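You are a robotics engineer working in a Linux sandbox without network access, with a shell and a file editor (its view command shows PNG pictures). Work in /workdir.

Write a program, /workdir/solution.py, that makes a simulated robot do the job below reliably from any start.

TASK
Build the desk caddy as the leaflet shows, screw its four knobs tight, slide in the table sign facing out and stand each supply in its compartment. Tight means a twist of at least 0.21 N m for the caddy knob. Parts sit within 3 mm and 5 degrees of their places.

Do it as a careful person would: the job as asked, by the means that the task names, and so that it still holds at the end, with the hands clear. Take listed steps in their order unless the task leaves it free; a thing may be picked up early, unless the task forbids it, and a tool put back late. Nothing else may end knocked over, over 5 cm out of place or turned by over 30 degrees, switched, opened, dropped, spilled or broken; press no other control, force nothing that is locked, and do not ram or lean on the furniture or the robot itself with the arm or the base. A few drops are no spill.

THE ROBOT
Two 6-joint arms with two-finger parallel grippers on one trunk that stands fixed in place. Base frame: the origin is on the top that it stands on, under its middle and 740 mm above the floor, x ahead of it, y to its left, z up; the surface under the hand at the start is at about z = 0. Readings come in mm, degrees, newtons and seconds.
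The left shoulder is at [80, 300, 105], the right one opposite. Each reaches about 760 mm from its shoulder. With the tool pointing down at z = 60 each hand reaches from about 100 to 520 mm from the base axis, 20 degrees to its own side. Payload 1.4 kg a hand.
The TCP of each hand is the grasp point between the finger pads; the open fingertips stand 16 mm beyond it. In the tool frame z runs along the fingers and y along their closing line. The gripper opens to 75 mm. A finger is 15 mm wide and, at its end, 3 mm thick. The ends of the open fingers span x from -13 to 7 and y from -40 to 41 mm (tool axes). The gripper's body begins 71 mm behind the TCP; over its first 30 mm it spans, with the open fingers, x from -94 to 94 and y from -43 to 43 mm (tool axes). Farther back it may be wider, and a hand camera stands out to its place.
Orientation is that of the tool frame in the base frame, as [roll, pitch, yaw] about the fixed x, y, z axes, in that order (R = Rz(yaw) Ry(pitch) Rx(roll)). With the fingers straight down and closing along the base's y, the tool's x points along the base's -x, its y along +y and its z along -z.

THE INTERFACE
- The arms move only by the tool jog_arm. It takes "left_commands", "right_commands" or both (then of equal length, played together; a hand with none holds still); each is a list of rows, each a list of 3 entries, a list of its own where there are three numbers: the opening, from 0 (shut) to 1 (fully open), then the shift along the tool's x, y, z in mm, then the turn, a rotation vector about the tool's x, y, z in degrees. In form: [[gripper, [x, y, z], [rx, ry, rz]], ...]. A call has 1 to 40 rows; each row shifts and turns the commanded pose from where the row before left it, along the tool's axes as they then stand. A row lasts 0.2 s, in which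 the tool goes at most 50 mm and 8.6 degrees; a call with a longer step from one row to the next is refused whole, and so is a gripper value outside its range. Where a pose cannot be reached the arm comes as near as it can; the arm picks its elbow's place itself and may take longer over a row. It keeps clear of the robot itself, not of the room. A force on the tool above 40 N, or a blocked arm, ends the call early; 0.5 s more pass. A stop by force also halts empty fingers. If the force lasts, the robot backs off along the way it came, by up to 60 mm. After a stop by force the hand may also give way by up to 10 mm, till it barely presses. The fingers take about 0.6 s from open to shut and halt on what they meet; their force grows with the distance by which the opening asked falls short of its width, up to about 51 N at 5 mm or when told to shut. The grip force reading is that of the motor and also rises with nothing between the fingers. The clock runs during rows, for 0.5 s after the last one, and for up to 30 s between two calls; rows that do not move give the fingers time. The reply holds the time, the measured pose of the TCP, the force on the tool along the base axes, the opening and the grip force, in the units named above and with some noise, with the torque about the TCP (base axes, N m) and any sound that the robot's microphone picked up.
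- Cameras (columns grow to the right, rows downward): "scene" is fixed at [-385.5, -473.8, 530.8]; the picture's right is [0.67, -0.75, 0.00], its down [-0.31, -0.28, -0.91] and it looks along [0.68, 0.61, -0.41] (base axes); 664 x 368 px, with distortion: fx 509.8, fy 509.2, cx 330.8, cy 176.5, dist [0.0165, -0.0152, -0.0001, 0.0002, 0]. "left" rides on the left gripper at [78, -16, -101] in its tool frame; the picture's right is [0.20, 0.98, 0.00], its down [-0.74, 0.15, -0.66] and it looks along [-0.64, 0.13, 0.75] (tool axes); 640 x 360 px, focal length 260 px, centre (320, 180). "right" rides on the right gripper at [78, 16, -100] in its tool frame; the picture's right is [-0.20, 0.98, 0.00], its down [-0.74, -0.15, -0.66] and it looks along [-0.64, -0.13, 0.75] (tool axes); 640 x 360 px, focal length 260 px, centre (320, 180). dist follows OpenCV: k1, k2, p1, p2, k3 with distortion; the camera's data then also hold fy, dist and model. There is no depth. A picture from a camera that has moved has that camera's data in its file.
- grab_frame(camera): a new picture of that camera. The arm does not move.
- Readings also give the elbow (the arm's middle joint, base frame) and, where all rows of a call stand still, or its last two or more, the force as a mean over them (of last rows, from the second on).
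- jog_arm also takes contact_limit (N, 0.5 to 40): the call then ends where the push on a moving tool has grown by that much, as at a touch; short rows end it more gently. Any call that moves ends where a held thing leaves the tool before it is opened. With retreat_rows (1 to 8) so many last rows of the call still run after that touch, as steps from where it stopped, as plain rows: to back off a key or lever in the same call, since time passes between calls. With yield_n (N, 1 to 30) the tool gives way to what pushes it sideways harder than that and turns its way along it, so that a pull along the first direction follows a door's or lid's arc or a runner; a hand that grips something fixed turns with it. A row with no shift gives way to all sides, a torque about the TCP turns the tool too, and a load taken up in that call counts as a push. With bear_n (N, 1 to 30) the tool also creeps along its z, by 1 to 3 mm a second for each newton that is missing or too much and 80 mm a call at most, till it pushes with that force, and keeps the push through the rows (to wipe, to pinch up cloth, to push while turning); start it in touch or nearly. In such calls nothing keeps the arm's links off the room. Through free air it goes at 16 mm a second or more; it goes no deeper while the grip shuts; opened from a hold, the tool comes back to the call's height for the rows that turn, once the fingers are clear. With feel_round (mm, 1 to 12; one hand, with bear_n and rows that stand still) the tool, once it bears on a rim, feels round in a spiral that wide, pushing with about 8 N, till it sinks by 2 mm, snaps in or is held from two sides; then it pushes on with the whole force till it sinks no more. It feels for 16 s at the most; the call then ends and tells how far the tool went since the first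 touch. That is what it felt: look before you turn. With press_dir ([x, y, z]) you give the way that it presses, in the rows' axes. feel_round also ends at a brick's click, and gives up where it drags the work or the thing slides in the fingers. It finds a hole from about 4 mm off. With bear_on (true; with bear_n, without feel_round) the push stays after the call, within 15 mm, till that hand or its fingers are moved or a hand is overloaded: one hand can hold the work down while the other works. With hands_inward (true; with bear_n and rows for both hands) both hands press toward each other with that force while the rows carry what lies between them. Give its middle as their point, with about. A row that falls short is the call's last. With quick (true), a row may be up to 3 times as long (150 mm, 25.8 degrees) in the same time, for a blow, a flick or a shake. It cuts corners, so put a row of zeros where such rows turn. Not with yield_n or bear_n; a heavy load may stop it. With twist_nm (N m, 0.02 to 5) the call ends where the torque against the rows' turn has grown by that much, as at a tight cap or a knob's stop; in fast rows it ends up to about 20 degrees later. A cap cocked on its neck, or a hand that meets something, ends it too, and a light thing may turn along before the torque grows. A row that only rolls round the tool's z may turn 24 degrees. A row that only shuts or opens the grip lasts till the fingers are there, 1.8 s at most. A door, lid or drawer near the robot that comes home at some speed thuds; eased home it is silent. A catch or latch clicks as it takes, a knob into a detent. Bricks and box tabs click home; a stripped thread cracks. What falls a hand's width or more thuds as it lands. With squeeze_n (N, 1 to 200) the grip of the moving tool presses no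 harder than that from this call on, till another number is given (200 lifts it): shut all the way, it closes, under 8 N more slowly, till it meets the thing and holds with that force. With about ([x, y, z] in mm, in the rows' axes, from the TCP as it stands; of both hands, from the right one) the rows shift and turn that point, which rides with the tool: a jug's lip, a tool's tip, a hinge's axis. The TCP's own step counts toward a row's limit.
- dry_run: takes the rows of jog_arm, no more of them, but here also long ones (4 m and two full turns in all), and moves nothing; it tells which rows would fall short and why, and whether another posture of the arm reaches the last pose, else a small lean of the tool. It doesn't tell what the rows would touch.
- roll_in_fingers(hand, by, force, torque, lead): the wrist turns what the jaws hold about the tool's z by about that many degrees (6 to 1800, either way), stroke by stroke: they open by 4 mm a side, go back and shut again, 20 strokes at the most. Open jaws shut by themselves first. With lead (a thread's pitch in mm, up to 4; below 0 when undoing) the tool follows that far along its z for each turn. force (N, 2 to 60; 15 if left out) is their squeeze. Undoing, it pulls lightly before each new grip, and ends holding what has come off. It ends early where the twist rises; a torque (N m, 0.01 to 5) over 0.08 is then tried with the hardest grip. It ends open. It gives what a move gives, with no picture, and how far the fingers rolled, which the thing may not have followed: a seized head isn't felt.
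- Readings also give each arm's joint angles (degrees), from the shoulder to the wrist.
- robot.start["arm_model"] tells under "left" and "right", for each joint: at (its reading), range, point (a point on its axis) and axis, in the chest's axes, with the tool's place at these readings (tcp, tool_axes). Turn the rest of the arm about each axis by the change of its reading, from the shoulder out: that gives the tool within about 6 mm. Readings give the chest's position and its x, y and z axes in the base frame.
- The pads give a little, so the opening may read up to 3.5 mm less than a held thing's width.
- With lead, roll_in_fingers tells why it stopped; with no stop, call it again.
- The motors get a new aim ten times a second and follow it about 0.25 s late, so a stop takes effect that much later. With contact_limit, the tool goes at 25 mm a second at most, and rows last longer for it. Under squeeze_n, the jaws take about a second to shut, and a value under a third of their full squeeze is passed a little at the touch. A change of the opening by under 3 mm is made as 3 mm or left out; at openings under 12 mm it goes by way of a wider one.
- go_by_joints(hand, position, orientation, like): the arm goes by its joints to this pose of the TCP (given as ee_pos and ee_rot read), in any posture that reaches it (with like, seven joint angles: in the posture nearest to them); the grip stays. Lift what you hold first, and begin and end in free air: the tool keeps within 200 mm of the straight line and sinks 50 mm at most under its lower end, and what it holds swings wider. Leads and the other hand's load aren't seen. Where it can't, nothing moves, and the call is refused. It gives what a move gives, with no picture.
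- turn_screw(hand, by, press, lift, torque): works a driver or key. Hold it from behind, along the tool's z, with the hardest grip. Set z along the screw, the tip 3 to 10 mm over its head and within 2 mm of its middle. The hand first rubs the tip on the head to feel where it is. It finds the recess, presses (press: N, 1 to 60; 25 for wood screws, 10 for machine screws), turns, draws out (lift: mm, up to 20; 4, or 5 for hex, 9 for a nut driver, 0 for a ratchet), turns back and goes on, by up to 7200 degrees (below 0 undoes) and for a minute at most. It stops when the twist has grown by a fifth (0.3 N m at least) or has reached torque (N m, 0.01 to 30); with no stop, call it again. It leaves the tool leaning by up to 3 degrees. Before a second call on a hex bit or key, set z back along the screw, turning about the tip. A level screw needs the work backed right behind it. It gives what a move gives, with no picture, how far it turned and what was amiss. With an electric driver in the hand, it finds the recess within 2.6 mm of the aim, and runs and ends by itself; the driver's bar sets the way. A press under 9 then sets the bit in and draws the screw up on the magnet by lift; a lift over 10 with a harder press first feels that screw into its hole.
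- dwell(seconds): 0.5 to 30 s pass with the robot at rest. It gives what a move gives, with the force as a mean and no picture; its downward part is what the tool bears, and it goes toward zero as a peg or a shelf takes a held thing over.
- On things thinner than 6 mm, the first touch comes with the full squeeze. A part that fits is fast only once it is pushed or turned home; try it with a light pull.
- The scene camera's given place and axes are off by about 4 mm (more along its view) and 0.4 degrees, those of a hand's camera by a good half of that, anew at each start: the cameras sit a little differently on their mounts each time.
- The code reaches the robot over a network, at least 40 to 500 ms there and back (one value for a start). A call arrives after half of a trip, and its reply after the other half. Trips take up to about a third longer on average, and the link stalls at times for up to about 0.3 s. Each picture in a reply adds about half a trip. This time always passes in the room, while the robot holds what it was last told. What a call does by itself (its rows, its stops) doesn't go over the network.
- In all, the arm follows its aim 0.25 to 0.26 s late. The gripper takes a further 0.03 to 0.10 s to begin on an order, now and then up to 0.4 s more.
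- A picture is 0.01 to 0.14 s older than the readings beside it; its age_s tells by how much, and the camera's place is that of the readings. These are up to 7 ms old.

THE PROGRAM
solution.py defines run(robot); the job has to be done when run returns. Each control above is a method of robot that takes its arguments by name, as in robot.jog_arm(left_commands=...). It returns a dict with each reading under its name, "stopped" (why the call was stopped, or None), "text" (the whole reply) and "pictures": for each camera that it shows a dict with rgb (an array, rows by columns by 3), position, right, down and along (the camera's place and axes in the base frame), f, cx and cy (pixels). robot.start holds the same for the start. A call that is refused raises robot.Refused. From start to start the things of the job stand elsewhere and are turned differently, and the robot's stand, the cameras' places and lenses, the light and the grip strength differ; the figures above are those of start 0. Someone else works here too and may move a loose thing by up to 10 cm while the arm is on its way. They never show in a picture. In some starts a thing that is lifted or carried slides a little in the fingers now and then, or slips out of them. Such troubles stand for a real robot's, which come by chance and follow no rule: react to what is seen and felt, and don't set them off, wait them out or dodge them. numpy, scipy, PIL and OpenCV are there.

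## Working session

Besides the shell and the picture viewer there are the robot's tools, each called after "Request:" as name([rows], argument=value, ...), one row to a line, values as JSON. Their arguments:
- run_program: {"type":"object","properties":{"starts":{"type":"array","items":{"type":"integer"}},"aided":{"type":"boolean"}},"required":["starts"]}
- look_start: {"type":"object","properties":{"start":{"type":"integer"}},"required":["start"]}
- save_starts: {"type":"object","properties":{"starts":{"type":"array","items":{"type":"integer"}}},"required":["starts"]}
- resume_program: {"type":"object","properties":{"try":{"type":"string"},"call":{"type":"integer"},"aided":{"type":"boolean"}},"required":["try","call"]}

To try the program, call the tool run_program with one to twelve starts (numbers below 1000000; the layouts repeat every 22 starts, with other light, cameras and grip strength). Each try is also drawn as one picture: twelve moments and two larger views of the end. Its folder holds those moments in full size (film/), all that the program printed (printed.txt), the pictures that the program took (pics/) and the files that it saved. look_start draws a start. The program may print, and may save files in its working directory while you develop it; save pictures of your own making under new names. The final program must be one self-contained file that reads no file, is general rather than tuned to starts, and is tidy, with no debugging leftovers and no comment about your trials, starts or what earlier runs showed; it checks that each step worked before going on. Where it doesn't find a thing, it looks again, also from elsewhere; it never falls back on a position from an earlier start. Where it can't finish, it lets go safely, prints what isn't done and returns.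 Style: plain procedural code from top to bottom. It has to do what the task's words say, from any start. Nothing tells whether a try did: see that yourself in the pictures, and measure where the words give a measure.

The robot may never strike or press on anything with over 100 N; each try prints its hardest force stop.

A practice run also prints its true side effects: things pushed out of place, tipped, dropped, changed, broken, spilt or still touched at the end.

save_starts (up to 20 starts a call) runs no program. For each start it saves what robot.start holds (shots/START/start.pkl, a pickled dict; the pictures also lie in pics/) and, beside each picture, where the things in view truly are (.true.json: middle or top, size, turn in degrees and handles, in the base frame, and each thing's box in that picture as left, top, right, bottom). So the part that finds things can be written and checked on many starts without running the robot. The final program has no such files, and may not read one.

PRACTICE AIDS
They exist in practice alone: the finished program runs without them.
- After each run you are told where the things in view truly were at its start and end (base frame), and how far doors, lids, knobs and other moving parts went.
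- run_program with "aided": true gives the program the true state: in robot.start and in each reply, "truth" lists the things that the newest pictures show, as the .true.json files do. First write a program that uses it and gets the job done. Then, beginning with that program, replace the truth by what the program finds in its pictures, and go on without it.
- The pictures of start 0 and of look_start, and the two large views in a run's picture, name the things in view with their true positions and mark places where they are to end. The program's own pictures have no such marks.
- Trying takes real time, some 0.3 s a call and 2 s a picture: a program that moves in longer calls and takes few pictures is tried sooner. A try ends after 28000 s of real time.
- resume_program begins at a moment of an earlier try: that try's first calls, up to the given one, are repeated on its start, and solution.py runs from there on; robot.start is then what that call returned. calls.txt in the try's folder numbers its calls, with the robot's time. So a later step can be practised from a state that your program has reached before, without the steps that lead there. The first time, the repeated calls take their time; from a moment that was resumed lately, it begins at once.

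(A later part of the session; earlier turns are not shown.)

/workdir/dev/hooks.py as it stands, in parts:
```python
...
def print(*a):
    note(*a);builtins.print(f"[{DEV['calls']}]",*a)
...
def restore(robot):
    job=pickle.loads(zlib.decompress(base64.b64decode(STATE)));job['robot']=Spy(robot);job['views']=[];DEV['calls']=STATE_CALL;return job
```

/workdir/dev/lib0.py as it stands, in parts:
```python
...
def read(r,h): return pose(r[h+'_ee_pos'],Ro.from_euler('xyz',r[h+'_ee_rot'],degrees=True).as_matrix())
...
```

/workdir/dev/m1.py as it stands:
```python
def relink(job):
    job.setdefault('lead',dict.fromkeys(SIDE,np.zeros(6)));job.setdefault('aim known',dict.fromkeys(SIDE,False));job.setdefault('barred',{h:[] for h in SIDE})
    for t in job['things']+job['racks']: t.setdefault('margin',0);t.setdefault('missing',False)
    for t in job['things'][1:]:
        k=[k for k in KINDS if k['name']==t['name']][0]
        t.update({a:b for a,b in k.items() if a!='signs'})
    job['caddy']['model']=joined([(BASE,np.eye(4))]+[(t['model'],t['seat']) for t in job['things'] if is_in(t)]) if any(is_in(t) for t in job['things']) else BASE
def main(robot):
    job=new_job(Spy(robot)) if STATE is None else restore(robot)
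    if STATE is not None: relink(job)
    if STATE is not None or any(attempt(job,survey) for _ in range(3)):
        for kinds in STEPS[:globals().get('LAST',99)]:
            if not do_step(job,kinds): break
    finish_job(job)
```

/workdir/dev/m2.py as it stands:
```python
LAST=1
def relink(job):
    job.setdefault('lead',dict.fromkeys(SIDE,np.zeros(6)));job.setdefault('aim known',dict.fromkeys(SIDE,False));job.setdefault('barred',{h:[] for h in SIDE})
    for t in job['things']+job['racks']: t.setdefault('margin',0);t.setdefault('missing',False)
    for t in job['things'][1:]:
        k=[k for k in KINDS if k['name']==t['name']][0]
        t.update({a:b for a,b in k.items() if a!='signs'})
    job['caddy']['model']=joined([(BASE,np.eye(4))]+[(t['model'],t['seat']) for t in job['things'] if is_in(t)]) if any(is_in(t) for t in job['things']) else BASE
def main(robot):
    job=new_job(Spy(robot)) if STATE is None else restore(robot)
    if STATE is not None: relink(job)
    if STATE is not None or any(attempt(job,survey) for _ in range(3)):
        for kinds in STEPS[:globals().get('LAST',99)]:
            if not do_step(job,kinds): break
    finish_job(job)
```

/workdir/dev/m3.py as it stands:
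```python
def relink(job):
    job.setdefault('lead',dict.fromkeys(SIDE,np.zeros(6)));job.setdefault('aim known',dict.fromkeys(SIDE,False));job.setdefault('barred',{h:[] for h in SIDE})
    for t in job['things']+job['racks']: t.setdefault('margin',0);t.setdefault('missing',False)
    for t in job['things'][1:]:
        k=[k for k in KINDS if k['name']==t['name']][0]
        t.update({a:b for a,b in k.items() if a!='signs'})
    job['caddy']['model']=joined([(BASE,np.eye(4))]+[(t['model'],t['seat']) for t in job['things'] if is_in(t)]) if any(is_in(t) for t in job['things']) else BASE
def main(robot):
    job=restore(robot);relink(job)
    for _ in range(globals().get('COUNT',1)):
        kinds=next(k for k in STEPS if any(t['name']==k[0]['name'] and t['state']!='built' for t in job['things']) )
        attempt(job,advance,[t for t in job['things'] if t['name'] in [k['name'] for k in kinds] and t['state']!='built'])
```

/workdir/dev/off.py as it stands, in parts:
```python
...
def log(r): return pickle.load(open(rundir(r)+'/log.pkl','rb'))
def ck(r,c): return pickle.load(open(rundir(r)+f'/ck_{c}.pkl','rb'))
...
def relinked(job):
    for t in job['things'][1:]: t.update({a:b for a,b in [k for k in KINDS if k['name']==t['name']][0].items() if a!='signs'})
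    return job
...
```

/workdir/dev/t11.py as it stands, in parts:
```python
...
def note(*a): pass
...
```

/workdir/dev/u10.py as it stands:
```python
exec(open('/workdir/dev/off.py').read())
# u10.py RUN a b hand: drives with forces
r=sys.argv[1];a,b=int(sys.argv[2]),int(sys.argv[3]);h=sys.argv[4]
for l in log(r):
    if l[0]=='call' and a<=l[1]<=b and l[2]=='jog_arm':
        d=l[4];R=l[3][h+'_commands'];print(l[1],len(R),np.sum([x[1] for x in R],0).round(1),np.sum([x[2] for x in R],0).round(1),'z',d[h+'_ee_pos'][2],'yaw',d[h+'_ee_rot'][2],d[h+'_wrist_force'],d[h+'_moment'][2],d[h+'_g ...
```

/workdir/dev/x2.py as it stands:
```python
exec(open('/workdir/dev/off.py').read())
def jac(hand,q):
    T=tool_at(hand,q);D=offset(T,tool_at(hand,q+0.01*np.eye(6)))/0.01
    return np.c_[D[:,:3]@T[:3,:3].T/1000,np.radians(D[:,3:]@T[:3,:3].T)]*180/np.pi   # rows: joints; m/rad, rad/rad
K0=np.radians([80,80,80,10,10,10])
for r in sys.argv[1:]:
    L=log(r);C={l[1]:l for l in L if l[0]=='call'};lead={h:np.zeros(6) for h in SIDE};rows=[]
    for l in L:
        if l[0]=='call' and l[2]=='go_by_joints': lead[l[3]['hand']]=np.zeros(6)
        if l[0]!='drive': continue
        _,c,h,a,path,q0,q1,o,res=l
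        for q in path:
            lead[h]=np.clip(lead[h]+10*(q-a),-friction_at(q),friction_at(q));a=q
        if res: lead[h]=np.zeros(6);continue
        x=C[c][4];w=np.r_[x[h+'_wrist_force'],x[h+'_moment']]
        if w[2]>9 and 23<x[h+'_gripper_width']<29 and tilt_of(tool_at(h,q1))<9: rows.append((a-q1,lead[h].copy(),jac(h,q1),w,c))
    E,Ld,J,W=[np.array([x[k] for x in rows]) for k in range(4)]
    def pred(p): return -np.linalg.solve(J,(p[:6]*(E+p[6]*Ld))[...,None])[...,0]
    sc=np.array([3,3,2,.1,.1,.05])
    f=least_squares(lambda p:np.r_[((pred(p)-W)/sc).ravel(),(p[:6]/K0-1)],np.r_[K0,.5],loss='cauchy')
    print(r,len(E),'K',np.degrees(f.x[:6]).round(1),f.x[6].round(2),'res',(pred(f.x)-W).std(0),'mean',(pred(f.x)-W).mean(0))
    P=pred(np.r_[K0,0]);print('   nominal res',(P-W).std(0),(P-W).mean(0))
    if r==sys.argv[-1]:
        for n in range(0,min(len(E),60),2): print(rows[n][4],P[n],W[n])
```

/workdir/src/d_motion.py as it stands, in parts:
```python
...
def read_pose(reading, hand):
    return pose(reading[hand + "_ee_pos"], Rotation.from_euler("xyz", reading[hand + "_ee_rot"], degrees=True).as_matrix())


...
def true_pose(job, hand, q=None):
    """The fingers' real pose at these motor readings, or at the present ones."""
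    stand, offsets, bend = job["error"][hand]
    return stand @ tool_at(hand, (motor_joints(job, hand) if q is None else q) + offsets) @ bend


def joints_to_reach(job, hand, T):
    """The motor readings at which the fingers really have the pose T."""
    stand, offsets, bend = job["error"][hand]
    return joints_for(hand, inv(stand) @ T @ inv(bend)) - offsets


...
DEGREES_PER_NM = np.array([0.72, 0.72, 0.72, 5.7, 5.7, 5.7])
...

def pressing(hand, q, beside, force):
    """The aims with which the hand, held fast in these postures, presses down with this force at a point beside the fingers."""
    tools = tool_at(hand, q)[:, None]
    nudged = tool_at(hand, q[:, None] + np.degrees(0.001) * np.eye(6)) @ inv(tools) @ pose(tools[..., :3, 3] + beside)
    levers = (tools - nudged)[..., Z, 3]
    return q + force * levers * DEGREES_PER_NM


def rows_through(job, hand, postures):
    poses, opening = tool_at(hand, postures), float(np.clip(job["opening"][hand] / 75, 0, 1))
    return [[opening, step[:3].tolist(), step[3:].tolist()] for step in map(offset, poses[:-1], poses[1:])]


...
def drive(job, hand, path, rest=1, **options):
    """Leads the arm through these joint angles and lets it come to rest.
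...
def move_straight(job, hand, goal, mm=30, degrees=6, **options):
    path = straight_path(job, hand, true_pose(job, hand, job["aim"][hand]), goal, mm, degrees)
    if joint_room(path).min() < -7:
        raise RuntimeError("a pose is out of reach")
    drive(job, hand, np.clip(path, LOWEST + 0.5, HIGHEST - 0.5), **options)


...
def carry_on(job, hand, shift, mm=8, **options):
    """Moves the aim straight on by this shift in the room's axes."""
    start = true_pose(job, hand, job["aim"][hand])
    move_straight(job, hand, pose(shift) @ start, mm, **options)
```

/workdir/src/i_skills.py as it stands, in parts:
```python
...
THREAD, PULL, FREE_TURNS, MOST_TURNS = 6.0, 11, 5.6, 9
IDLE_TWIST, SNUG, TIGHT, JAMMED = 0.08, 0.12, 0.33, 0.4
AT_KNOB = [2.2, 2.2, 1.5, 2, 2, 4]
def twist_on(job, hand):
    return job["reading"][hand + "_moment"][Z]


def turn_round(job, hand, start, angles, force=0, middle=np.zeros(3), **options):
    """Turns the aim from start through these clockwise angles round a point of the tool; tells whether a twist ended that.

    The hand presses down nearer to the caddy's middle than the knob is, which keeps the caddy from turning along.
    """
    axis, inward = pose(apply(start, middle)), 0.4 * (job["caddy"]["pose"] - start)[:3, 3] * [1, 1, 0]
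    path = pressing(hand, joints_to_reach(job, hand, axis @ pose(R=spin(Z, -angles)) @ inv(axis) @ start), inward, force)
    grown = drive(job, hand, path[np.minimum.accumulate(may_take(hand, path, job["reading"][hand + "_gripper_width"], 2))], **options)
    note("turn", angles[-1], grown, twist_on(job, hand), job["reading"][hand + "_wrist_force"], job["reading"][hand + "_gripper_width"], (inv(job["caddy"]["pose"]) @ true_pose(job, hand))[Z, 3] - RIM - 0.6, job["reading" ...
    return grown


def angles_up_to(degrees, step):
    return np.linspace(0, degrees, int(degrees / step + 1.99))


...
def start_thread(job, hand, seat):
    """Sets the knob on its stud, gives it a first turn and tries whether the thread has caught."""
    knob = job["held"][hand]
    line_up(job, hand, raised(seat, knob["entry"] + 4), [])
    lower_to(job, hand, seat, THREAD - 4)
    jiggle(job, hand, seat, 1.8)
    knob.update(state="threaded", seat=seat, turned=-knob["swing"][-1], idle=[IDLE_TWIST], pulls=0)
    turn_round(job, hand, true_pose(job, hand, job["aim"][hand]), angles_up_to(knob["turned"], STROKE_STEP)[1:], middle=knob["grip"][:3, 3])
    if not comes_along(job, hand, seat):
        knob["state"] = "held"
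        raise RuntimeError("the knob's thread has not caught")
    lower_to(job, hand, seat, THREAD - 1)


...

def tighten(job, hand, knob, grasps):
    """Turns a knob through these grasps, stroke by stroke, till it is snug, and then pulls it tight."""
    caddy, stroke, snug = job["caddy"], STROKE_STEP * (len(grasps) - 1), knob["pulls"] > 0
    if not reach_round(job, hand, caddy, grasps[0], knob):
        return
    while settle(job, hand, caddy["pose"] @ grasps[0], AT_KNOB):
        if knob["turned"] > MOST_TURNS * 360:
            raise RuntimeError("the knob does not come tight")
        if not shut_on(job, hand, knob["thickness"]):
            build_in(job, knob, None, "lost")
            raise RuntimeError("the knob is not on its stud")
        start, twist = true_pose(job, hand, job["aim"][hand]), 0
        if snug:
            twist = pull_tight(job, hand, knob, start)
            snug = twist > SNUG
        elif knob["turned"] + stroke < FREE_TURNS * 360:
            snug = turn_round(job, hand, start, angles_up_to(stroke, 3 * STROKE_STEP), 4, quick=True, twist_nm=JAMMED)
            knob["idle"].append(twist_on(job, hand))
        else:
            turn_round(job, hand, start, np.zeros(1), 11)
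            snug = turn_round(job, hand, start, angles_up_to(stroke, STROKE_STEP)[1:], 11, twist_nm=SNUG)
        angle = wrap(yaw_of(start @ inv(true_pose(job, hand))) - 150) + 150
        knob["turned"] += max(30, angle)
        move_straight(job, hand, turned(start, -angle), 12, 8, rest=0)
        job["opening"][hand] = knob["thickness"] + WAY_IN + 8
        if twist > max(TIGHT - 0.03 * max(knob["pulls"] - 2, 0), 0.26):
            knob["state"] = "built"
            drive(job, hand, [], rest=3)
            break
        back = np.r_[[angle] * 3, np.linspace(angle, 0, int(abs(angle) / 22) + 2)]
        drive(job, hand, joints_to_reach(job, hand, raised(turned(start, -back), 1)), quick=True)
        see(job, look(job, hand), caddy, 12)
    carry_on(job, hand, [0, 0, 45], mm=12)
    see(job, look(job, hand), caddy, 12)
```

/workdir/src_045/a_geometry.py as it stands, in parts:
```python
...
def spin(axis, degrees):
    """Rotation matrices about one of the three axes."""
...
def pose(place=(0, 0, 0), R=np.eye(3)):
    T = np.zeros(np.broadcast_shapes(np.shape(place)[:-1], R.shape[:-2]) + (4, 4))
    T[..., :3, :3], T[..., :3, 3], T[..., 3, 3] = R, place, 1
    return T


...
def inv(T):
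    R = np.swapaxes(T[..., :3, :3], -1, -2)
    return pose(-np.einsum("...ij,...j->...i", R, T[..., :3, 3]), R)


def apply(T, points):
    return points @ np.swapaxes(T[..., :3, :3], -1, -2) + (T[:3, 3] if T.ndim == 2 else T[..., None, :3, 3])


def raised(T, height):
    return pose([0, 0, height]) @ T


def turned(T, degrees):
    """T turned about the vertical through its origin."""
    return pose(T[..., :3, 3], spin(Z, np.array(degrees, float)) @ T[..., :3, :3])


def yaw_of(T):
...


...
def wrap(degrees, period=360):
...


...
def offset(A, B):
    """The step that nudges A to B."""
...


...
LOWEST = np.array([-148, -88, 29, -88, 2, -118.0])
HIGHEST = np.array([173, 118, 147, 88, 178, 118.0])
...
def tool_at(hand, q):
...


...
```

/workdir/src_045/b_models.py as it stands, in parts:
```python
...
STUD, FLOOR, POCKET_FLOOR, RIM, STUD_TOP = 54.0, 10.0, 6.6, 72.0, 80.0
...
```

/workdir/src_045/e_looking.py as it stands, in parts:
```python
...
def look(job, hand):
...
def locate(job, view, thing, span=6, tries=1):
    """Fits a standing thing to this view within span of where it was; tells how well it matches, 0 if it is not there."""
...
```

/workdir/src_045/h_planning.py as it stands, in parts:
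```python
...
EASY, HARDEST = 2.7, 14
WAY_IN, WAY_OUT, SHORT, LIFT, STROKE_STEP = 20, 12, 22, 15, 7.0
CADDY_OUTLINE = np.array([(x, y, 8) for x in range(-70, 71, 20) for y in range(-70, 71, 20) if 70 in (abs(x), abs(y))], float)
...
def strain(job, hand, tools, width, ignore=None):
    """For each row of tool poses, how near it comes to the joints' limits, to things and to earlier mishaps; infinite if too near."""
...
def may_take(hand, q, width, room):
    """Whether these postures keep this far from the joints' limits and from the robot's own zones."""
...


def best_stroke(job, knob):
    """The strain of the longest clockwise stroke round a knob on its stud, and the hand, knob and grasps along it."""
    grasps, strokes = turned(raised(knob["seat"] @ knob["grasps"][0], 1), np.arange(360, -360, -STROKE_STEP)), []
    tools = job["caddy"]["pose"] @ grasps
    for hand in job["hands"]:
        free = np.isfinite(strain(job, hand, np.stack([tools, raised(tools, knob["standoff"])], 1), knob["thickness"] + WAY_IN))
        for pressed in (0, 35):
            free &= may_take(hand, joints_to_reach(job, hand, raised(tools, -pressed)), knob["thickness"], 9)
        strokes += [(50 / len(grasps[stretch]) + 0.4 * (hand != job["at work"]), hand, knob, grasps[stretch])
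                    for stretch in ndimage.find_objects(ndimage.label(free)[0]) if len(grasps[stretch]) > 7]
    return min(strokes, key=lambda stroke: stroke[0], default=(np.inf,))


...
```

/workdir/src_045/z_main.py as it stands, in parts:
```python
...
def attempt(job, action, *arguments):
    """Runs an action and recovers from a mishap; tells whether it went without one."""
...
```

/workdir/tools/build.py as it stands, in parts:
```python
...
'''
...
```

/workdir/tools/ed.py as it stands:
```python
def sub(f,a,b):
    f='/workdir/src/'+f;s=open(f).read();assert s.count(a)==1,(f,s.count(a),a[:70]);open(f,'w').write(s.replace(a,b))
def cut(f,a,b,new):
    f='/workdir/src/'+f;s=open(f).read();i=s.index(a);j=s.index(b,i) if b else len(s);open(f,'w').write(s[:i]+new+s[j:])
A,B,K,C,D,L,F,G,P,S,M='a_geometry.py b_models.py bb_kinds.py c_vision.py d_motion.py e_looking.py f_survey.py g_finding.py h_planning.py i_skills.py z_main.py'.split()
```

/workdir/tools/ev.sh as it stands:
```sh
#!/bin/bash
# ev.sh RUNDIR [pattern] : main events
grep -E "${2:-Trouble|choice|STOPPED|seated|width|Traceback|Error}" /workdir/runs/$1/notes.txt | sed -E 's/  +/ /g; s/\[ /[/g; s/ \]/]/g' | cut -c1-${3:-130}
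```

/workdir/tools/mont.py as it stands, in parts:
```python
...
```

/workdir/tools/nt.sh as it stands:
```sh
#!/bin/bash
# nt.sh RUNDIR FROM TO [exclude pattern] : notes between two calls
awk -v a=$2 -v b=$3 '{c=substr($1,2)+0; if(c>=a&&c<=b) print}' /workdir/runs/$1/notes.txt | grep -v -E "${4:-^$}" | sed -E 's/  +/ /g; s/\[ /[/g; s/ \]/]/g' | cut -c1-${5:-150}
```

```bash
cd /workdir; bash tools/nt.sh 046_start347 1029 1060 "settle|lag|turn" 200;  bash tools/nt.sh 045_start347 1029 1060 "settle|lag" 200; python3 dev/u10.py 046 1034 1050 right
```

```text
[1031 1826s] locate caddy 0.7 0.75 [2.09 -2.1 -0.09 -0.12 -0.13 0.4]
[1032 1826s] reach miss [-0.41 1.35 -16.11 0.06 0.1 0.33]
[1034 1829s] locate caddy 0.68 0.75 [-0.47 -0.08 0.71 -0.09 0.02 -0.04]
[1034 1829s] reach miss [0.21 0.14 0.26 -0.43 0.01 0.02]
[1036 1832s] width 26.4 27.6
[1036 1832s] CHECKPOINT pull
[1048 1850s] PULLED [0.1 0.31 0.11 0.27 0.3 0.2 0.3 0.28 0.22 0.24 0.06 0.22] 0.1
[1051 1853s] locate caddy 0.16 0.12 [8.97 -3.37 0.54 0.8 1.89 17.48]
[1051 1853s] locate caddy 0.72 0.76 [-20.73 47.2 0.17 0.12 0.08 -32.3]
[1053 1856s] locate caddy 0.77 0.82 [-0.9 0.93 -0.13 0. -0.11 -0.23]
[1053 1856s] real time 2099.52
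[1031 1831s] locate caddy 0.67 0.76 [1.99 -1.73 -0.37 -0.08 -0.2 0.4]
[1032 1831s] reach miss [-0.3 1.14 -15.97 -0.08 0.05 0.45]
[1034 1835s] locate caddy 0.7 0.75 [-0.28 -0.49 0.91 -0.04 0.09 -0.05]
[1034 1835s] reach miss [-0.31 -0.25 0.66 -0.35 -0.22 0.01]
[1036 1839s] width 26.4 27.6
[1039 1843s] turn 3.5 False 0.26 [-1.7, -1.3, 8.5] 26.4 18.27
[1041 1846s] turn 3.5 False 0.17 [-2.8, -2.7, 13.9] 26.6 17.38
[1043 1848s] turn 3.5 False 0.33 [-2.9, -4.2, 13.8] 26.6 17.32
[1045 1851s] turn 3.5 False 0.37 [-4.3, -3.5, 15.3] 26.6 17.06
[1046 1852s] turn 3.5 False 0.4 [-4.2, -2.6, 15.9] 26.6 16.99
[1047 1854s] turn 3.5 False 0.31 [-3.7, -2.3, 14.3] 26.6 17.01
[1049 1856s] turn 3.5 False 0.38 [-4.7, -1.4, 15.4] 26.6 16.66
[1050 1858s] turn 3.5 False 0.29 [-3.7, -1.4, 16.4] 26.9 16.73
[1051 1859s] turn 3.5 False 0.23 [-2.2, -1.7, 16.5] 26.9 16.65
[1052 1860s] turn 3.5 False 0.26 [-3.0, -0.5, 16.1] 26.9 16.53
[1053 1862s] turn 3.5 False 0.42 [-2.6, -2.1, 16.3] 26.9 16.44
[1054 1863s] turn 3.5 False 0.32 [-4.4, -1.8, 16.4] 26.9 16.32
[1054 1863s] PULLED [0.16 0.07 0.23 0.27 0.3 0.21 0.28 0.19 0.13 0.16 0.32 0.22] 0.1
[1057 1867s] locate caddy 0.14 0.14 [-3.7 2.04 2.36 -0.27 2.44 1.42]
[1057 1867s] locate caddy 0.75 0.72 [-23.73 44.22 0.6 1.31 0.8 -32.69]
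[1059 1870s] locate caddy 0.79 0.81 [-0.47 0.75 -0.45 0.09 -0.1 -0.05]
[1059 1870s] CHECKPOINT before knob
1035 4 [-1.5  1.  21.6] [ 0.4 -0.  -0. ] z 105.0 yaw -31.4 [5.3, 2.5, 1.5] 0.05 47.5  
1036 6 [0. 0. 0.] [0. 0. 0.] z 105.0 yaw -31.3 [3.5, 1.4, 0.2] 0.0 26.4  
1037 5 [-20.5  30.5  38.3] [-10.6  -7.3   4.1] z 101.7 yaw -33.0 [0.7, -1.0, 13.1] 0.2 26.4  
1038 4 [ 0.1 -1.  -0.2] [ 0.3 -0.   3.5] z 101.4 yaw -36.0 [-0.4, -2.9, 13.4] 0.41 26.4  
1039 4 [ 0.3 -1.  -0.2] [ 0.3 -0.   3.5] z 101.1 yaw -40.0 [0.2, -0.3, 14.9] 0.21 26.4  
1040 4 [ 1.5 -0.8 -0.3] [ 0.4 -0.1  3.8] z 100.9 yaw -43.0 [-1.9, -3.9, 13.2] 0.37 26.6  
1041 4 [ 0.5 -0.9 -0.2] [ 0.3 -0.1  3.6] z 100.9 yaw -46.2 [-0.8, -1.7, 14.2] 0.4 26.6  
1042 4 [ 0.  -1.  -0.2] [ 0.3 -0.1  3.5] z 100.7 yaw -50.2 [0.4, -0.3, 16.2] 0.3 26.6  
1043 4 [ 0.3 -1.  -0.3] [0.3 0.1 3.5] z 100.3 yaw -53.7 [0.1, -0.6, 15.6] 0.4 26.6  
1044 4 [ 0.9 -1.1 -0.4] [0.4 0.3 3.5] z 100.0 yaw -57.4 [-1.8, -3.5, 13.1] 0.38 26.6  
1045 4 [ 0.8 -1.1 -0.4] [0.4 0.2 3.5] z 100.0 yaw -60.9 [0.4, -2.5, 14.1] 0.32 26.6  
1046 4 [-0.  -0.9 -0.1] [ 0.3 -0.1  3.5] z 99.8 yaw -64.1 [-1.5, -2.2, 14.1] 0.34 26.6  
1047 4 [-0.  -0.9 -0.1] [ 0.3 -0.1  3.5] z 99.6 yaw -68.2 [-0.5, -1.9, 14.1] 0.16 26.6  
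1048 4 [-0.  -0.9 -0.1] [ 0.3 -0.1  3.5] z 99.3 yaw -71.5 [-1.8, -2.9, 12.2] 0.32 26.6  
1049 4 [ -5.1 -27.7 -42.5] [11.4 -1.2 -3.5] z 102.4 yaw -71.1 [2.0, 0.7, -1.2] -0.01 26.6  
1050 7 [2.  7.  1.3] [ -2.8   1.1 -40.2] z 105.9 yaw -31.3 [2.3, 0.6, 0.4] -0.05 55.7  
```

```bash
cd /workdir; python3 - <<'E'
s=open('dev/m1.py').read()
open('dev/m4.py','w').write(s[:s.index('def main')]+'''
def jac(hand,q):
    T=tool_at(hand,q);D=offset(T,tool_at(hand,q+0.01*np.eye(6)))/0.01
    return np.c_[D[:,:3]@T[:3,:3].T/1000,np.radians(D[:,3:]@T[:3,:3].T)]*180/np.pi
def pull_tight(job,hand,knob,start):
    caddy=job['caddy']
    for lean,F,fin,fside in VARIANTS:
        inw=(caddy['pose']-start)[:3,3]*[1,1,0];inw/=np.linalg.norm(inw);side=np.cross([0,0,1],inw)
        out=[];y0=yaw_of(caddy['pose']);p0=true_pose(job,hand)
        for n in range(8):
            q=joints_to_reach(job,hand,turned(start,-3.5*(n+np.array([0,.5,1]))))
            f=np.array([0,0,-F])+fin*inw+fside*side;w=np.r_[f,np.cross(inw*lean/1000,[0,0,-F])]
            path=q+np.array([jac(hand,x)@w for x in q])*DEGREES_PER_NM
            drive(job,hand,np.clip(path,LOWEST+1,HIGHEST-1),rest=REST)
            R=job['reading'];Fr=-np.array(R[hand+'_wrist_force']);Mr=-np.array(R[hand+'_moment'])
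            out.append((-Mr[2],Mr@side,-Mr@inw,Fr@inw,Fr@side,-Fr[2],true_pose(job,hand)[2,3]-RIM-.6))
        out=np.array(out);d=(true_pose(job,hand)-p0)[:3,3]
        locate(job,look(job,hand),caddy,48,3)
        note('VAR',lean,F,fin,fside,'tw',out[:,0],'mean',out[2:].mean(0),'drift',round(d@inw,1),round(d@side,1),'spin',wrap(yaw_of(caddy['pose'])-y0))
        angle=wrap(yaw_of(start@inv(true_pose(job,hand))))
        move_straight(job,hand,turned(start,-angle),12,8)
        move_straight(job,hand,start,12,4)
        locate(job,look(job,hand),caddy,48,3)
        note('back',wrap(yaw_of(caddy['pose'])-y0),job['reading'][hand+'_moment'][2],true_pose(job,hand)[2,3]-RIM-.6)
    return 1
REST=1
VARIANTS=[(0,15,0,0),(30,15,0,0),(60,10,0,0),(60,15,0,0),(30,15,-2,0),(30,15,0,2),(30,15,0,-2),(90,15,0,0),(60,20,0,0)]
def main(robot):
    job=restore(robot);relink(job)
    knob=[t for t in job['things'] if t['state']=='started'][0]
    attempt(job,tighten,*best_stroke(job,knob)[1:])
''')
E
python3 tools/build.py dev/m4.py 045_start347 1005
```

```text
2417 lines
```

Request:
resume_program(try="045_start347", call=1005)

```text
start 347: the program ran to its end; ended at 1957 s after 124 calls; force stops 0; side effects: none; picture: runs/047_start347/film.png
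truly, at the start (base frame, mm): caddy base middle [357.0, 44.0, 40.0], turned -99.0 degrees; corner post middle [110.0, 55.0, 33.0], turned 89.0 degrees; corner post middle [143.0, 250.0, 33.0], turned 146.0 degrees; corner post middle [83.0, 419.0, 33.0], turned 155.0 degrees; red caddy wall middle [203.0, 205.0, 36.0], turned -90.0 degrees; yellow caddy wall middle [294.0, 205.0, 36.0], turned -90.0 degrees; green caddy wall middle [338.0, 205.0, 36.0], turned -90.0 degrees; blue caddy wall middle [250.0, 205.0, 36.0], turned -90.0 degrees; lower divider middle [255.0, -155.0, 35.0], turned -90.0 degrees; upper divider middle [295.0, -155.0, 35.0], turned -90.0 degrees; table sign middle [190.0, -155.0, 30.0], turned -90.0 degrees; crayon tube middle [139.0, -239.0, 51.0], turned -98.0 degrees; glue stick middle [212.0, -308.0, 55.0], turned -47.0 degrees; glue bottle middle [350.0, -332.0, 65.0], turned -142.0 degrees; pencil tube middle [396.0, -131.0, 56.0], turned 48.0 degrees; caddy knob middle [236.0, -67.0, 7.0], turned 28.0 degrees
truly, at the end (base frame, mm): caddy base middle [333.0, -24.0, 40.0], turned -131.0 degrees; corner post middle [257.0, -30.0, 40.0], turned -41.0 degrees; corner post middle [409.0, -18.0, 40.0], turned 140.0 degrees; corner post middle [339.0, -100.0, 40.0], turned 49.0 degrees; corner post middle [327.0, 52.0, 40.0], turned -130.0 degrees; red caddy wall middle [291.0, 12.0, 41.0], turned -130.0 degrees; yellow caddy wall middle [299.0, -64.0, 41.0], turned -41.0 degrees; green caddy wall middle [373.0, -58.0, 41.0], turned 50.0 degrees; blue caddy wall middle [366.0, 16.0, 41.0], turned 139.0 degrees; lower divider middle [333.0, -24.0, 40.0], turned -131.0 degrees; upper divider middle [333.0, -24.0, 40.0], turned 140.0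 degrees; table sign middle [190.0, -155.0, 30.0], turned -90.0 degrees; crayon tube middle [139.0, -239.0, 51.0], turned -98.0 degrees; glue stick middle [212.0, -308.0, 55.0], turned -47.0 degrees; glue bottle middle [350.0, -332.0, 65.0], turned -142.0 degrees; caddy knob middle [236.0, -67.0, 7.0], turned 28.0 degrees
```

```bash
cd /workdir; d=$(ls runs | tail -1); bash tools/ev.sh $d "VAR|back|Trouble|STOPPED|Error|real time" 220
```

```text
[1026 1812s] VAR 0 15 0 0 tw [0.28 0.38 0.29 0.31 0.29 0.45 0.4 0.32] mean [0.34 -0.09 -0.01 3.22 0.96 12.03 20.17] drift -2.3 -0.9 spin -17.19
[1029 1816s] back 5.68 -0.21 20.06
[1038 1829s] VAR 30 15 0 0 tw [0.35 0.56 0.53 0.43 0.65 0.58 0.42 0.56] mean [0.53 0.2 0.04 2.33 1.76 9.77 14.83] drift -3.1 0.9 spin -16.78
[1041 1834s] back 5.98 -0.18 18.67
[1050 1846s] VAR 60 10 0 0 tw [0.35 0.41 0.44 0.5 0.48 0.42 0.46 0.35] mean [0.44 0.38 -0.01 3.65 0.81 4.37 15.15] drift -1.7 3.0 spin -24.3
[1053 1850s] back -0.3 -0.08 18.66
[1062 1863s] VAR 60 15 0 0 tw [0.36 0.49 0.71 0.5 0.49 0.6 0.48 0.43] mean [0.54 0.3 0.12 1.64 1.8 10.05 13.77] drift -4.6 0.4 spin -19.57
[1065 1868s] back 3.24 -0.16 18.98
[1074 1880s] VAR 30 15 -2 0 tw [0.43 0.46 0.53 0.58 0.6 0.59 0.47 0.67] mean [0.57 0.36 0.16 2.16 2.18 9.32 13.56] drift -5.7 5.1 spin -10.18
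[1077 1885s] back 12.35 -0.12 18.75
[1086 1898s] VAR 30 15 0 2 tw [0.46 0.51 0.52 0.55 0.44 0.59 0.69 0.59] mean [0.56 0.44 -0.07 4.17 1.32 9.37 13.81] drift -1.6 7.8 spin -15.9
[1089 1902s] back 7.53 -0.1 16.9
[1098 1914s] VAR 30 15 0 -2 tw [0.43 0.51 0.57 0.59 0.5 0.5 0.55 0.49] mean [0.53 0.29 -0.04 3.04 -1.63 8.43 13.58] drift -3.0 0.6 spin -19.94
[1101 1918s] back 4.38 -0.12 16.89
[1110 1931s] VAR 90 15 0 0 tw [0.34 0.4 0.38 0.41 0.39 0.32 0.2 0.29] mean [0.33 0.35 0.04 -0.46 0.54 9.25 12.9] drift -4.6 1.9 spin -6.44
[1113 1935s] back 18.91 -0.14 16.65
[1122 1948s] VAR 60 20 0 0 tw [0.22 0.23 0.41 0.35 0.4 0.39 0.43 0.44] mean [0.4 0.21 0.08 -0.74 0.55 13.55 11.86] drift -8.6 4.3 spin -19.79
[1125 1952s] back 3.05 -0.14 17.24
[1129 1957s] real time 458.69
```

```bash
cd /workdir; bash tools/nt.sh 047_start347 1005 1130 "settle|lag|VAR|back" 120; python3 - <<'E'
import sys
exec(open('/workdir/dev/off.py').read())
L=log('047');C=[l for l in L if l[0]=='call' and l[2]=='jog_arm']
T0=None
for l in C:
    d=l[4]
    if d['right_gripper_width']<30:
        T=read_pose(d,'right')
        if T0 is None: T0=T
        if l[1]<1066 or l[1]>1100: print(l[1],(T-T0)[:3,3],'axis',np.degrees(T[:2,2]-T0[:2,2]),d['right_wrist_force'],d['right_moment'],d['right_gripper_width'],[x for x in d['text'].split('\n') if 'sound' in x.lower() or 'crack' in x])
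E
```

```text
[1009 1790s] locate caddy 0.7 0.76 [0.06 -0.35 0.4 -0.05 -0.1 0.14]
[1010 1790s] reach miss [-1. -0.08 -12.08 -0.02 0.3 0.26]
[1012 1793s] locate caddy 0.69 0.76 [1.73 -1.85 0.24 -0.09 0. 0.23]
[1012 1793s] reach miss [2.13 1.48 2.12 -0.29 -0.1 0.42]
[1014 1795s] locate caddy 0.7 0.77 [-0.03 0.15 -0. 0.05 -0.03 0.03]
[1014 1795s] reach miss [0.22 -0.23 0.24 -0.04 0.01 -0.16]
[1017 1800s] width 26.4 27.6
[1026 1812s] locate caddy 0.67 0.79 [-13.57 22.87 -2.56 0.66 0.48 -17.19]
[1029 1816s] locate caddy 0.68 0.79 [19.97 -19.38 1.36 -0.07 1.66 22.84]
[1038 1829s] locate caddy 0.74 0.79 [-8.8 17.98 -4.51 -1.19 -0.89 -16.77]
[1041 1834s] locate caddy 0.7 0.79 [19.99 -18.3 3.64 0.7 0.76 22.76]
[1050 1846s] locate caddy 0.73 0.78 [-12.95 25.46 -3.4 -0.56 -0.75 -24.29]
[1053 1850s] locate caddy 0.69 0.81 [23.08 -18.53 3.25 0.53 0.78 23.99]
[1062 1863s] locate caddy 0.74 0.78 [-9.46 23.53 -4.58 -0.66 -1.04 -19.57]
[1065 1868s] locate caddy 0.72 0.8 [19.91 -20.31 4.58 0.82 0.5 22.81]
[1074 1880s] locate caddy 0.75 0.81 [0.16 9.89 -4.82 -0.73 -0.48 -10.17]
[1077 1885s] locate caddy 0.71 0.75 [16.25 -19.45 4.33 1.02 0.64 22.52]
[1086 1898s] locate caddy 0.76 0.81 [-4.44 9.33 -4.32 -1.14 -0.54 -15.9]
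[1089 1902s] locate caddy 0.76 0.78 [15.78 -17.17 3.33 0.56 0.69 23.43]
[1098 1914s] locate caddy 0.8 0.82 [-11.05 21.92 -3.31 -0.39 -0.77 -19.94]
[1101 1918s] locate caddy 0.8 0.78 [21.57 -19.1 3.33 0.56 0.81 24.32]
[1110 1931s] locate caddy 0.77 0.8 [0.58 5.86 -3.72 -0.71 -0.93 -6.45]
[1113 1935s] locate caddy 0.75 0.83 [16.21 -23.61 4.62 0.41 1.99 25.37]
[1122 1948s] locate caddy 0.76 0.77 [-3.43 22.46 -5.87 -0.45 -1.9 -19.8]
[1125 1952s] locate caddy 0.72 0.8 [13.51 -21.65 5.82 1.08 1.73 22.84]
[1129 1957s] locate caddy 0.77 0.76 [-0.83 0.2 -3.63 -0.73 -1.06 -0.2]
[1129 1957s] real time 458.69
1017 [0. 0. 0.] axis [0. 0.] [0.8, 0.9, 1.2] [-0.11, 0.03, 0.01] 26.4 []
1018 [-3.2  1.8 -2.3] axis [-1.17 -0.16] [-1.5, -2.3, 10.9] [-0.15, 0.3, 0.28] 26.4 []
1019 [-3.1  1.9 -2.4] axis [-1.18 -0.15] [-2.0, -3.0, 11.3] [0.02, -0.09, 0.38] 26.4 []
1020 [-2.7  1.4 -2.6] axis [-0.9   0.02] [-1.6, -2.5, 12.7] [-0.01, 0.17, 0.29] 26.4 []
1021 [-2.  -0.2 -2.7] axis [-0.82  0.09] [-2.3, -3.5, 11.8] [-0.04, -0.07, 0.31] 26.4 []
1022 [-1.4 -0.9 -3. ] axis [-0.7   0.13] [-0.3, -1.6, 12.6] [-0.17, 0.28, 0.29] 26.4 []
1023 [-1.4 -1.3 -3.2] axis [-0.68  0.12] [-2.4, -3.2, 13.0] [-0.03, -0.05, 0.45] 26.4 []
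1024 [-1.1 -2.2 -3.3] axis [-0.63  0.09] [-3.3, -3.2, 10.2] [0.02, -0.22, 0.4] 26.4 []
1025 [-0.9 -2.4 -3.5] axis [-0.68  0.03] [-2.4, -2.0, 11.9] [-0.13, 0.29, 0.32] 26.4 []
1027 [ 0.4 -2.5 -0.8] axis [ 0.15 -0.09] [1.3, 0.7, -2.0] [-0.16, 0.24, -0.06] 26.4 []
1028 [ 1.8 -1.9 -2.1] axis [ 0.5  -0.42] [2.5, 3.7, 0.7] [0.01, -0.06, -0.21] 26.4 []
1030 [-3.9 -0.3 -7.6] axis [-1.65 -0.34] [-3.7, -5.2, 9.3] [0.46, -0.58, 0.35] 26.4 []
1031 [-5.2  0.6 -7.9] axis [-1.79 -0.48] [-1.8, -4.0, 11.5] [0.28, -0.15, 0.56] 26.4 []
1032 [-4.4  0.3 -8.1] axis [-1.86 -0.53] [-1.0, -3.0, 10.7] [0.21, -0.17, 0.53] 26.4 []
1033 [-3.6 -0.8 -8.3] axis [-1.65 -0.4 ] [-1.1, -2.8, 9.8] [0.11, 0.09, 0.43] 26.4 []
1034 [-2.9 -1.2 -8.6] axis [-1.79 -0.65] [-0.2, -2.8, 10.1] [0.19, -0.09, 0.65] 26.4 []
1035 [-1.7 -2.5 -8.8] axis [-1.66 -0.75] [0.0, -2.7, 9.3] [0.18, -0.3, 0.58] 26.4 []
1036 [-1.3 -3.  -9.1] axis [-1.43 -0.66] [-0.6, -2.2, 9.5] [0.07, -0.03, 0.42] 26.4 []
1037 [-0.8 -3.3 -9.3] axis [-1.39 -0.7 ] [-2.0, -3.3, 9.2] [0.14, -0.32, 0.56] 26.4 []
1039 [ 2.7 -2.1 -4.7] axis [-0.13 -0.38] [0.4, 0.2, -2.5] [-0.1, -0.05, -0.03] 26.4 []
1040 [ 2.6 -2.7 -3.6] axis [ 0.33 -0.9 ] [1.8, 2.5, -0.3] [0.1, -0.15, -0.18] 26.2 []
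1042 [-3.3  0.1 -7.7] axis [-1.07 -0.56] [-1.2, -3.3, 5.7] [0.37, -0.44, 0.35] 26.4 []
1043 [-5.2  1.3 -7.7] axis [-2.03  0.04] [-2.9, -3.4, 3.8] [0.32, -0.38, 0.41] 26.4 []
1044 [-4.8  1.2 -7.8] axis [-1.74  0.13] [-1.8, -4.8, 4.5] [0.28, -0.17, 0.44] 26.4 []
1045 [-3.8  1.9 -8. ] axis [-1.78  0.23] [-2.3, -3.4, 4.1] [0.31, -0.35, 0.5] 26.4 []
1046 [-2.5  1.2 -8.3] axis [-1.8   0.05] [-2.9, -2.9, 4.2] [0.38, -0.46, 0.48] 26.4 []
1047 [-1.5  0.1 -8.3] axis [-1.42  0.02] [-1.7, -1.1, 5.9] [0.16, -0.17, 0.42] 26.4 []
1048 [-0.8 -0.8 -8.6] axis [-1.18 -0.18] [-2.6, -3.3, 3.6] [0.25, -0.47, 0.46] 26.4 []
1049 [-0.2 -1.9 -8.5] axis [-1.  -0.2] [-1.7, -2.8, 3.9] [0.12, -0.12, 0.35] 26.4 []
1051 [ 1.9 -0.9 -5.7] axis [-0.07 -0.13] [0.4, -0.3, -3.1] [-0.04, -0.07, -0.01] 26.2 []
1052 [ 1.6 -1.4 -3.6] axis [ 0.3  -0.76] [4.8, 5.0, 0.6] [-0.04, -0.09, -0.08] 26.2 []
1054 [-4.2  0.5 -8.7] axis [-2.   -0.95] [-0.2, -2.8, 9.3] [0.54, -0.48, 0.36] 26.4 []
1055 [-7.   1.4 -9.1] axis [-2.49 -0.86] [-0.2, -3.7, 10.3] [0.57, -0.25, 0.49] 26.4 []
1056 [-6.1  0.7 -9.4] axis [-2.83 -1.2 ] [-0.8, -3.5, 8.4] [0.5, -0.22, 0.71] 26.4 []
1057 [-4.6 -0.9 -9.7] axis [-2.37 -1.11] [1.0, -2.2, 11.4] [0.23, 0.04, 0.5] 26.4 []
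1058 [ -3.7  -2.4 -10. ] axis [-1.98 -1.01] [-2.1, -3.5, 9.6] [0.51, -0.35, 0.49] 26.4 []
1059 [ -3.2  -2.7 -10.2] axis [-2.24 -1.3 ] [0.5, -2.3, 11.1] [0.22, -0.11, 0.6] 26.6 []
1060 [ -2.4  -3.4 -10.2] axis [-1.84 -1.12] [1.1, -2.1, 9.8] [0.16, -0.12, 0.48] 26.4 []
1061 [ -1.6  -4.5 -10.4] axis [-1.55 -1.32] [0.4, -1.0, 10.0] [0.14, -0.05, 0.43] 26.4 []
1063 [ 2.5 -2.6 -4.7] axis [-0.06 -0.47] [-2.4, -2.1, -4.7] [-0.03, -0.14, -0.02] 26.2 []
1064 [ 3.1 -2.3 -3.3] axis [ 0.25 -0.85] [3.0, 4.0, 0.4] [0.0, -0.03, -0.16] 26.2 []
1102 [ 1.5  5.1 -9.8] axis [-1.11 -0.98] [1.2, 0.1, 10.1] [0.62, -0.16, 0.34] 26.9 []
1103 [ 1.8  3.7 -9.9] axis [-0.96 -1.23] [2.1, -0.6, 9.8] [0.47, -0.07, 0.4] 26.9 []
1104 [  1.    2.7 -10.2] axis [-0.88 -1.22] [0.3, -0.2, 10.2] [0.33, 0.07, 0.38] 26.9 []
1105 [  1.4   0.9 -10.2] axis [-0.72 -1.28] [1.5, -0.3, 9.5] [0.45, 0.0, 0.41] 26.9 []
1106 [  1.9   0.1 -10.3] axis [-0.56 -1.24] [1.1, -0.7, 9.5] [0.44, -0.24, 0.39] 26.9 []
1107 [  1.8   0.  -10.4] axis [-0.46 -1.14] [0.0, -0.3, 8.6] [0.36, -0.2, 0.32] 26.6 []
1108 [  1.6   0.2 -10.5] axis [-0.56 -1.1 ] [1.0, 2.1, 8.9] [0.21, -0.13, 0.2] 26.4 []
1109 [  2.1  -0.5 -10.6] axis [-0.31 -1.15] [0.1, 0.9, 8.8] [0.25, 0.03, 0.29] 26.4 []
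1111 [ 5.4  0.5 -5.3] axis [ 0.98 -0.2 ] [4.7, 5.4, 0.4] [-0.26, -0.06, -0.07] 26.2 []
1112 [ 8.8  8.2 -4.9] axis [1.45 0.81] [4.1, 5.5, -0.1] [-0.19, -0.13, -0.14] 26.2 []
1114 [ 6.6 10.  -9.9] axis [0.45 0.21] [2.0, 1.9, 13.6] [0.11, 0.3, 0.22] 26.2 []
1115 [ 6.5  9.3 -9.9] axis [ 0.64 -0.34] [1.0, 2.5, 12.5] [0.14, 0.2, 0.23] 26.2 []
1116 [  6.    8.3 -10.2] axis [ 0.63 -0.45] [1.9, 0.4, 14.0] [0.24, 0.11, 0.41] 26.2 []
1117 [  5.6   6.5 -10.5] axis [ 0.64 -0.71] [1.9, 0.7, 13.7] [0.22, 0.31, 0.35] 26.2 []
1118 [  5.9   4.7 -10.9] axis [ 0.49 -1.09] [-0.3, 1.5, 12.7] [0.2, -0.05, 0.4] 26.4 []
1119 [  5.1   3.  -11.1] axis [ 0.45 -1.35] [-0.3, 0.5, 13.7] [0.22, 0.0, 0.39] 26.4 []
1120 [  4.7   1.5 -11.6] axis [ 0.31 -1.63] [-0.2, 1.3, 13.6] [0.19, -0.01, 0.43] 26.4 []
1121 [  4.3  -0.1 -11.9] axis [ 0.37 -1.83] [0.6, -0.2, 13.6] [0.22, 0.05, 0.44] 26.4 []
1123 [ 7.4  1.2 -5.1] axis [ 0.98 -0.34] [2.7, 4.4, -2.3] [-0.18, -0.18, -0.06] 26.2 []
1124 [ 9.8  9.4 -4.2] axis [1.68 1.02] [4.4, 5.5, -0.5] [-0.19, -0.11, -0.14] 26.2 []
1126 [ 9.8  9.4 -4.2] axis [1.68 1.02] [4.5, 5.6, -0.7] [-0.15, -0.04, -0.13] 26.2 []
```

```bash
cd /workdir; cat > /tmp/e.py <<'E'
exec(open('/workdir/tools/ed.py').read())
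cut(D,'def pressing(','def rows_through(','''def pressing(job, hand, tools, force):
    """The aims with which the hand, held by a knob in these poses, presses down on the caddy with this force.

    It leans toward the caddy's middle, since the caddy turns easily while the load is on one corner.
    """
    q, point = joints_to_reach(job, hand, tools), 0.4 * tools[:, None] + 0.6 * job["caddy"]["pose"]
    point[..., Z, 3] = tools[:, None, Z, 3]
    nudged = true_pose(job, hand, q[:, None] + np.degrees(0.001) * np.eye(6)) @ inv(tools[:, None]) @ point
    return q + force * (point - nudged)[..., Z, 3] * DEGREES_PER_NM


''')
cut(S,'def turn_round(','def angles_up_to(','''def turn_round(job, hand, start, angles, force=0, middle=np.zeros(3), **options):
    """Turns the aim from start through these clockwise angles round a point of the tool; tells whether a twist ended that."""
    axis = pose(apply(start, middle))
    path = pressing(job, hand, axis @ pose(R=spin(Z, -angles)) @ inv(axis) @ start, force)
    grown = drive(job, hand, path[np.minimum.accumulate(may_take(hand, path, job["reading"][hand + "_gripper_width"], 2))], **options)
    note("turn", angles[-1], grown, twist_on(job, hand), job["reading"][hand + "_wrist_force"], job["reading"][hand + "_gripper_width"], (inv(job["caddy"]["pose"]) @ true_pose(job, hand))[Z, 3] - RIM - 0.6, job["reading"][hand + "_moment"][:2], np.cross((job["caddy"]["pose"] - start)[:3, 3], [0, 0, force * 0.0006])[:2], offset(start, true_pose(job, hand)))
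    return grown


''')
cut(S,'def pull_tight(','def tighten(','''def is_tight(knob):
    """Whether the knob has borne enough twist; a little less will do once it has been pulled at several times."""
    twists = sorted(knob["twists"])
    return max(np.mean(twists[-3:]), twists[-1] - 0.06) > TIGHT - 0.02 * np.clip(knob["pulls"] - 2, 0, 2)


def pull_tight(job, hand, knob, start):
    """Turns a snug knob on in small steps and notes the twist beyond that of idle turning; tells whether it is snug indeed."""
    idle = max(IDLE_TWIST, np.median(knob["idle"]))
    for step in range(10):
        turn_round(job, hand, start, 3.5 * (step + np.array([0, 0.5, 1])), min(15 + knob["pulls"], PRESS))
        knob["twists"].append(twist_on(job, hand) - idle)
        if is_tight(knob):
            break
    note("PULLED", np.array(knob["twists"][-step - 1:]), idle)
    snug = max(knob["twists"][-step - 1:]) > SNUG
    knob["pulls"] += snug
    return snug


''')
sub(S,'''        start, twist = true_pose(job, hand, job["aim"][hand]), 0
        if snug:
            twist = pull_tight(job, hand, knob, start)
            snug = twist > SNUG
''','''        start = true_pose(job, hand, job["aim"][hand])
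        if snug:
            snug = pull_tight(job, hand, knob, start)
''')
sub(S,'if twist > max(TIGHT - 0.03 * max(knob["pulls"] - 2, 0), 0.26):','if is_tight(knob):')
sub(S,'idle=[IDLE_TWIST], pulls=0)','idle=[IDLE_TWIST], twists=[0], pulls=0)')
sub(S,'0.08, 0.12, 0.33, 0.4','0.08, 0.12, 0.29, 0.4')
sub(P,'''        for pressed in (0, 35):
            free &= may_take(hand, joints_to_reach(job, hand, raised(tools, -pressed)), knob["thickness"], 9)
''','''        for force, room in ((0, 9), (PRESS, 4)):
            free &= may_take(hand, pressing(job, hand, tools, force), knob["thickness"], room)
''')
sub(P,'STROKE_STEP = 20, 12, 22, 15, 7.0','STROKE_STEP, PRESS = 20, 12, 22, 15, 7.0, 17')
s=open('/workdir/dev/m1.py').read()
E
python3 /tmp/e.py; sed -i "s/    for t in job\['things'\]\[1:\]:/    for t in job['things']: t.setdefault('twists',[0])\n    for t in job['things'][1:]:/" dev/m1.py dev/m2.py dev/m3.py; cat > /tmp/t.py <<'E'
exec(open('/workdir/dev/off.py').read())
import glob,re
def old_stroke(job, knob):
    grasps, strokes = turned(raised(knob["seat"] @ knob["grasps"][0], 1), np.arange(360, -360, -STROKE_STEP)), []
    tools = job["caddy"]["pose"] @ grasps
    for hand in job["hands"]:
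        free = np.isfinite(strain(job, hand, np.stack([tools, raised(tools, knob["standoff"])], 1), knob["thickness"] + WAY_IN))
        for pressed in (0, 35):
            free &= may_take(hand, joints_to_reach(job, hand, raised(tools, -pressed)), knob["thickness"], 9)
        strokes += [(50 / len(grasps[stretch]) + 0.4 * (hand != job["at work"]), hand, knob, grasps[stretch])
                    for stretch in ndimage.find_objects(ndimage.label(free)[0]) if len(grasps[stretch]) > 7]
    return min(strokes, key=lambda stroke: stroke[0], default=(np.inf,))
for d in sorted(glob.glob('/workdir/runs/04[45]*')):
    N=open(d+'/notes.txt').read() if os.path.exists(d+'/notes.txt') else ''
    out=[]
    for c in re.findall(r'\[(\d+) \S+ choice tighten',N):
        if not os.path.exists(d+f'/ck_{c}.pkl'): continue
        job=relinked(ck(d.split('/')[-1],c));k=[t for t in job['things'] if t['state']=='started'][0]
        a,b=old_stroke(job,k),best_stroke(job,k);out.append((len(a[3]),len(b[3]) if len(b)>1 else 0))
    print(d[-12:],out)
E
sed -i '1a import os' /tmp/t.py; python3 /tmp/t.py
```

```text
044_start311 [(34, 34), (34, 34), (12, 36), (13, 35), (13, 36)]
044_start313 [(34, 34), (33, 33), (33, 33), (34, 34), (34, 34), (33, 33)]
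044_start325 [(33, 34), (19, 19), (17, 17), (20, 20), (33, 33)]
044_start326 [(33, 33), (34, 34), (35, 35), (26, 36), (12, 36)]
044_start327 [(35, 35), (34, 34), (34, 34), (13, 35)]
044_start328 [(34, 34), (35, 35), (34, 34), (27, 35)]
045_start330 []
045_start331 [(34, 34), (34, 34), (35, 35), (32, 35), (32, 35)]
045_start332 []
045_start334 []
045_start336 [(34, 34), (34, 34), (34, 34), (34, 34)]
045_start339 [(34, 35), (34, 34), (35, 35), (18, 18), (33, 33)]
045_start340 [(20, 20), (33, 33), (33, 33), (28, 36)]
045_start342 []
045_start344 [(34, 34), (35, 35), (35, 35), (35, 35), (34, 34), (33, 33)]
045_start346 []
045_start347 [(33, 33), (18, 18), (17, 17), (11, 11), (33, 33)]
045_start351 [(33, 33), (33, 34), (35, 35), (34, 34)]
```

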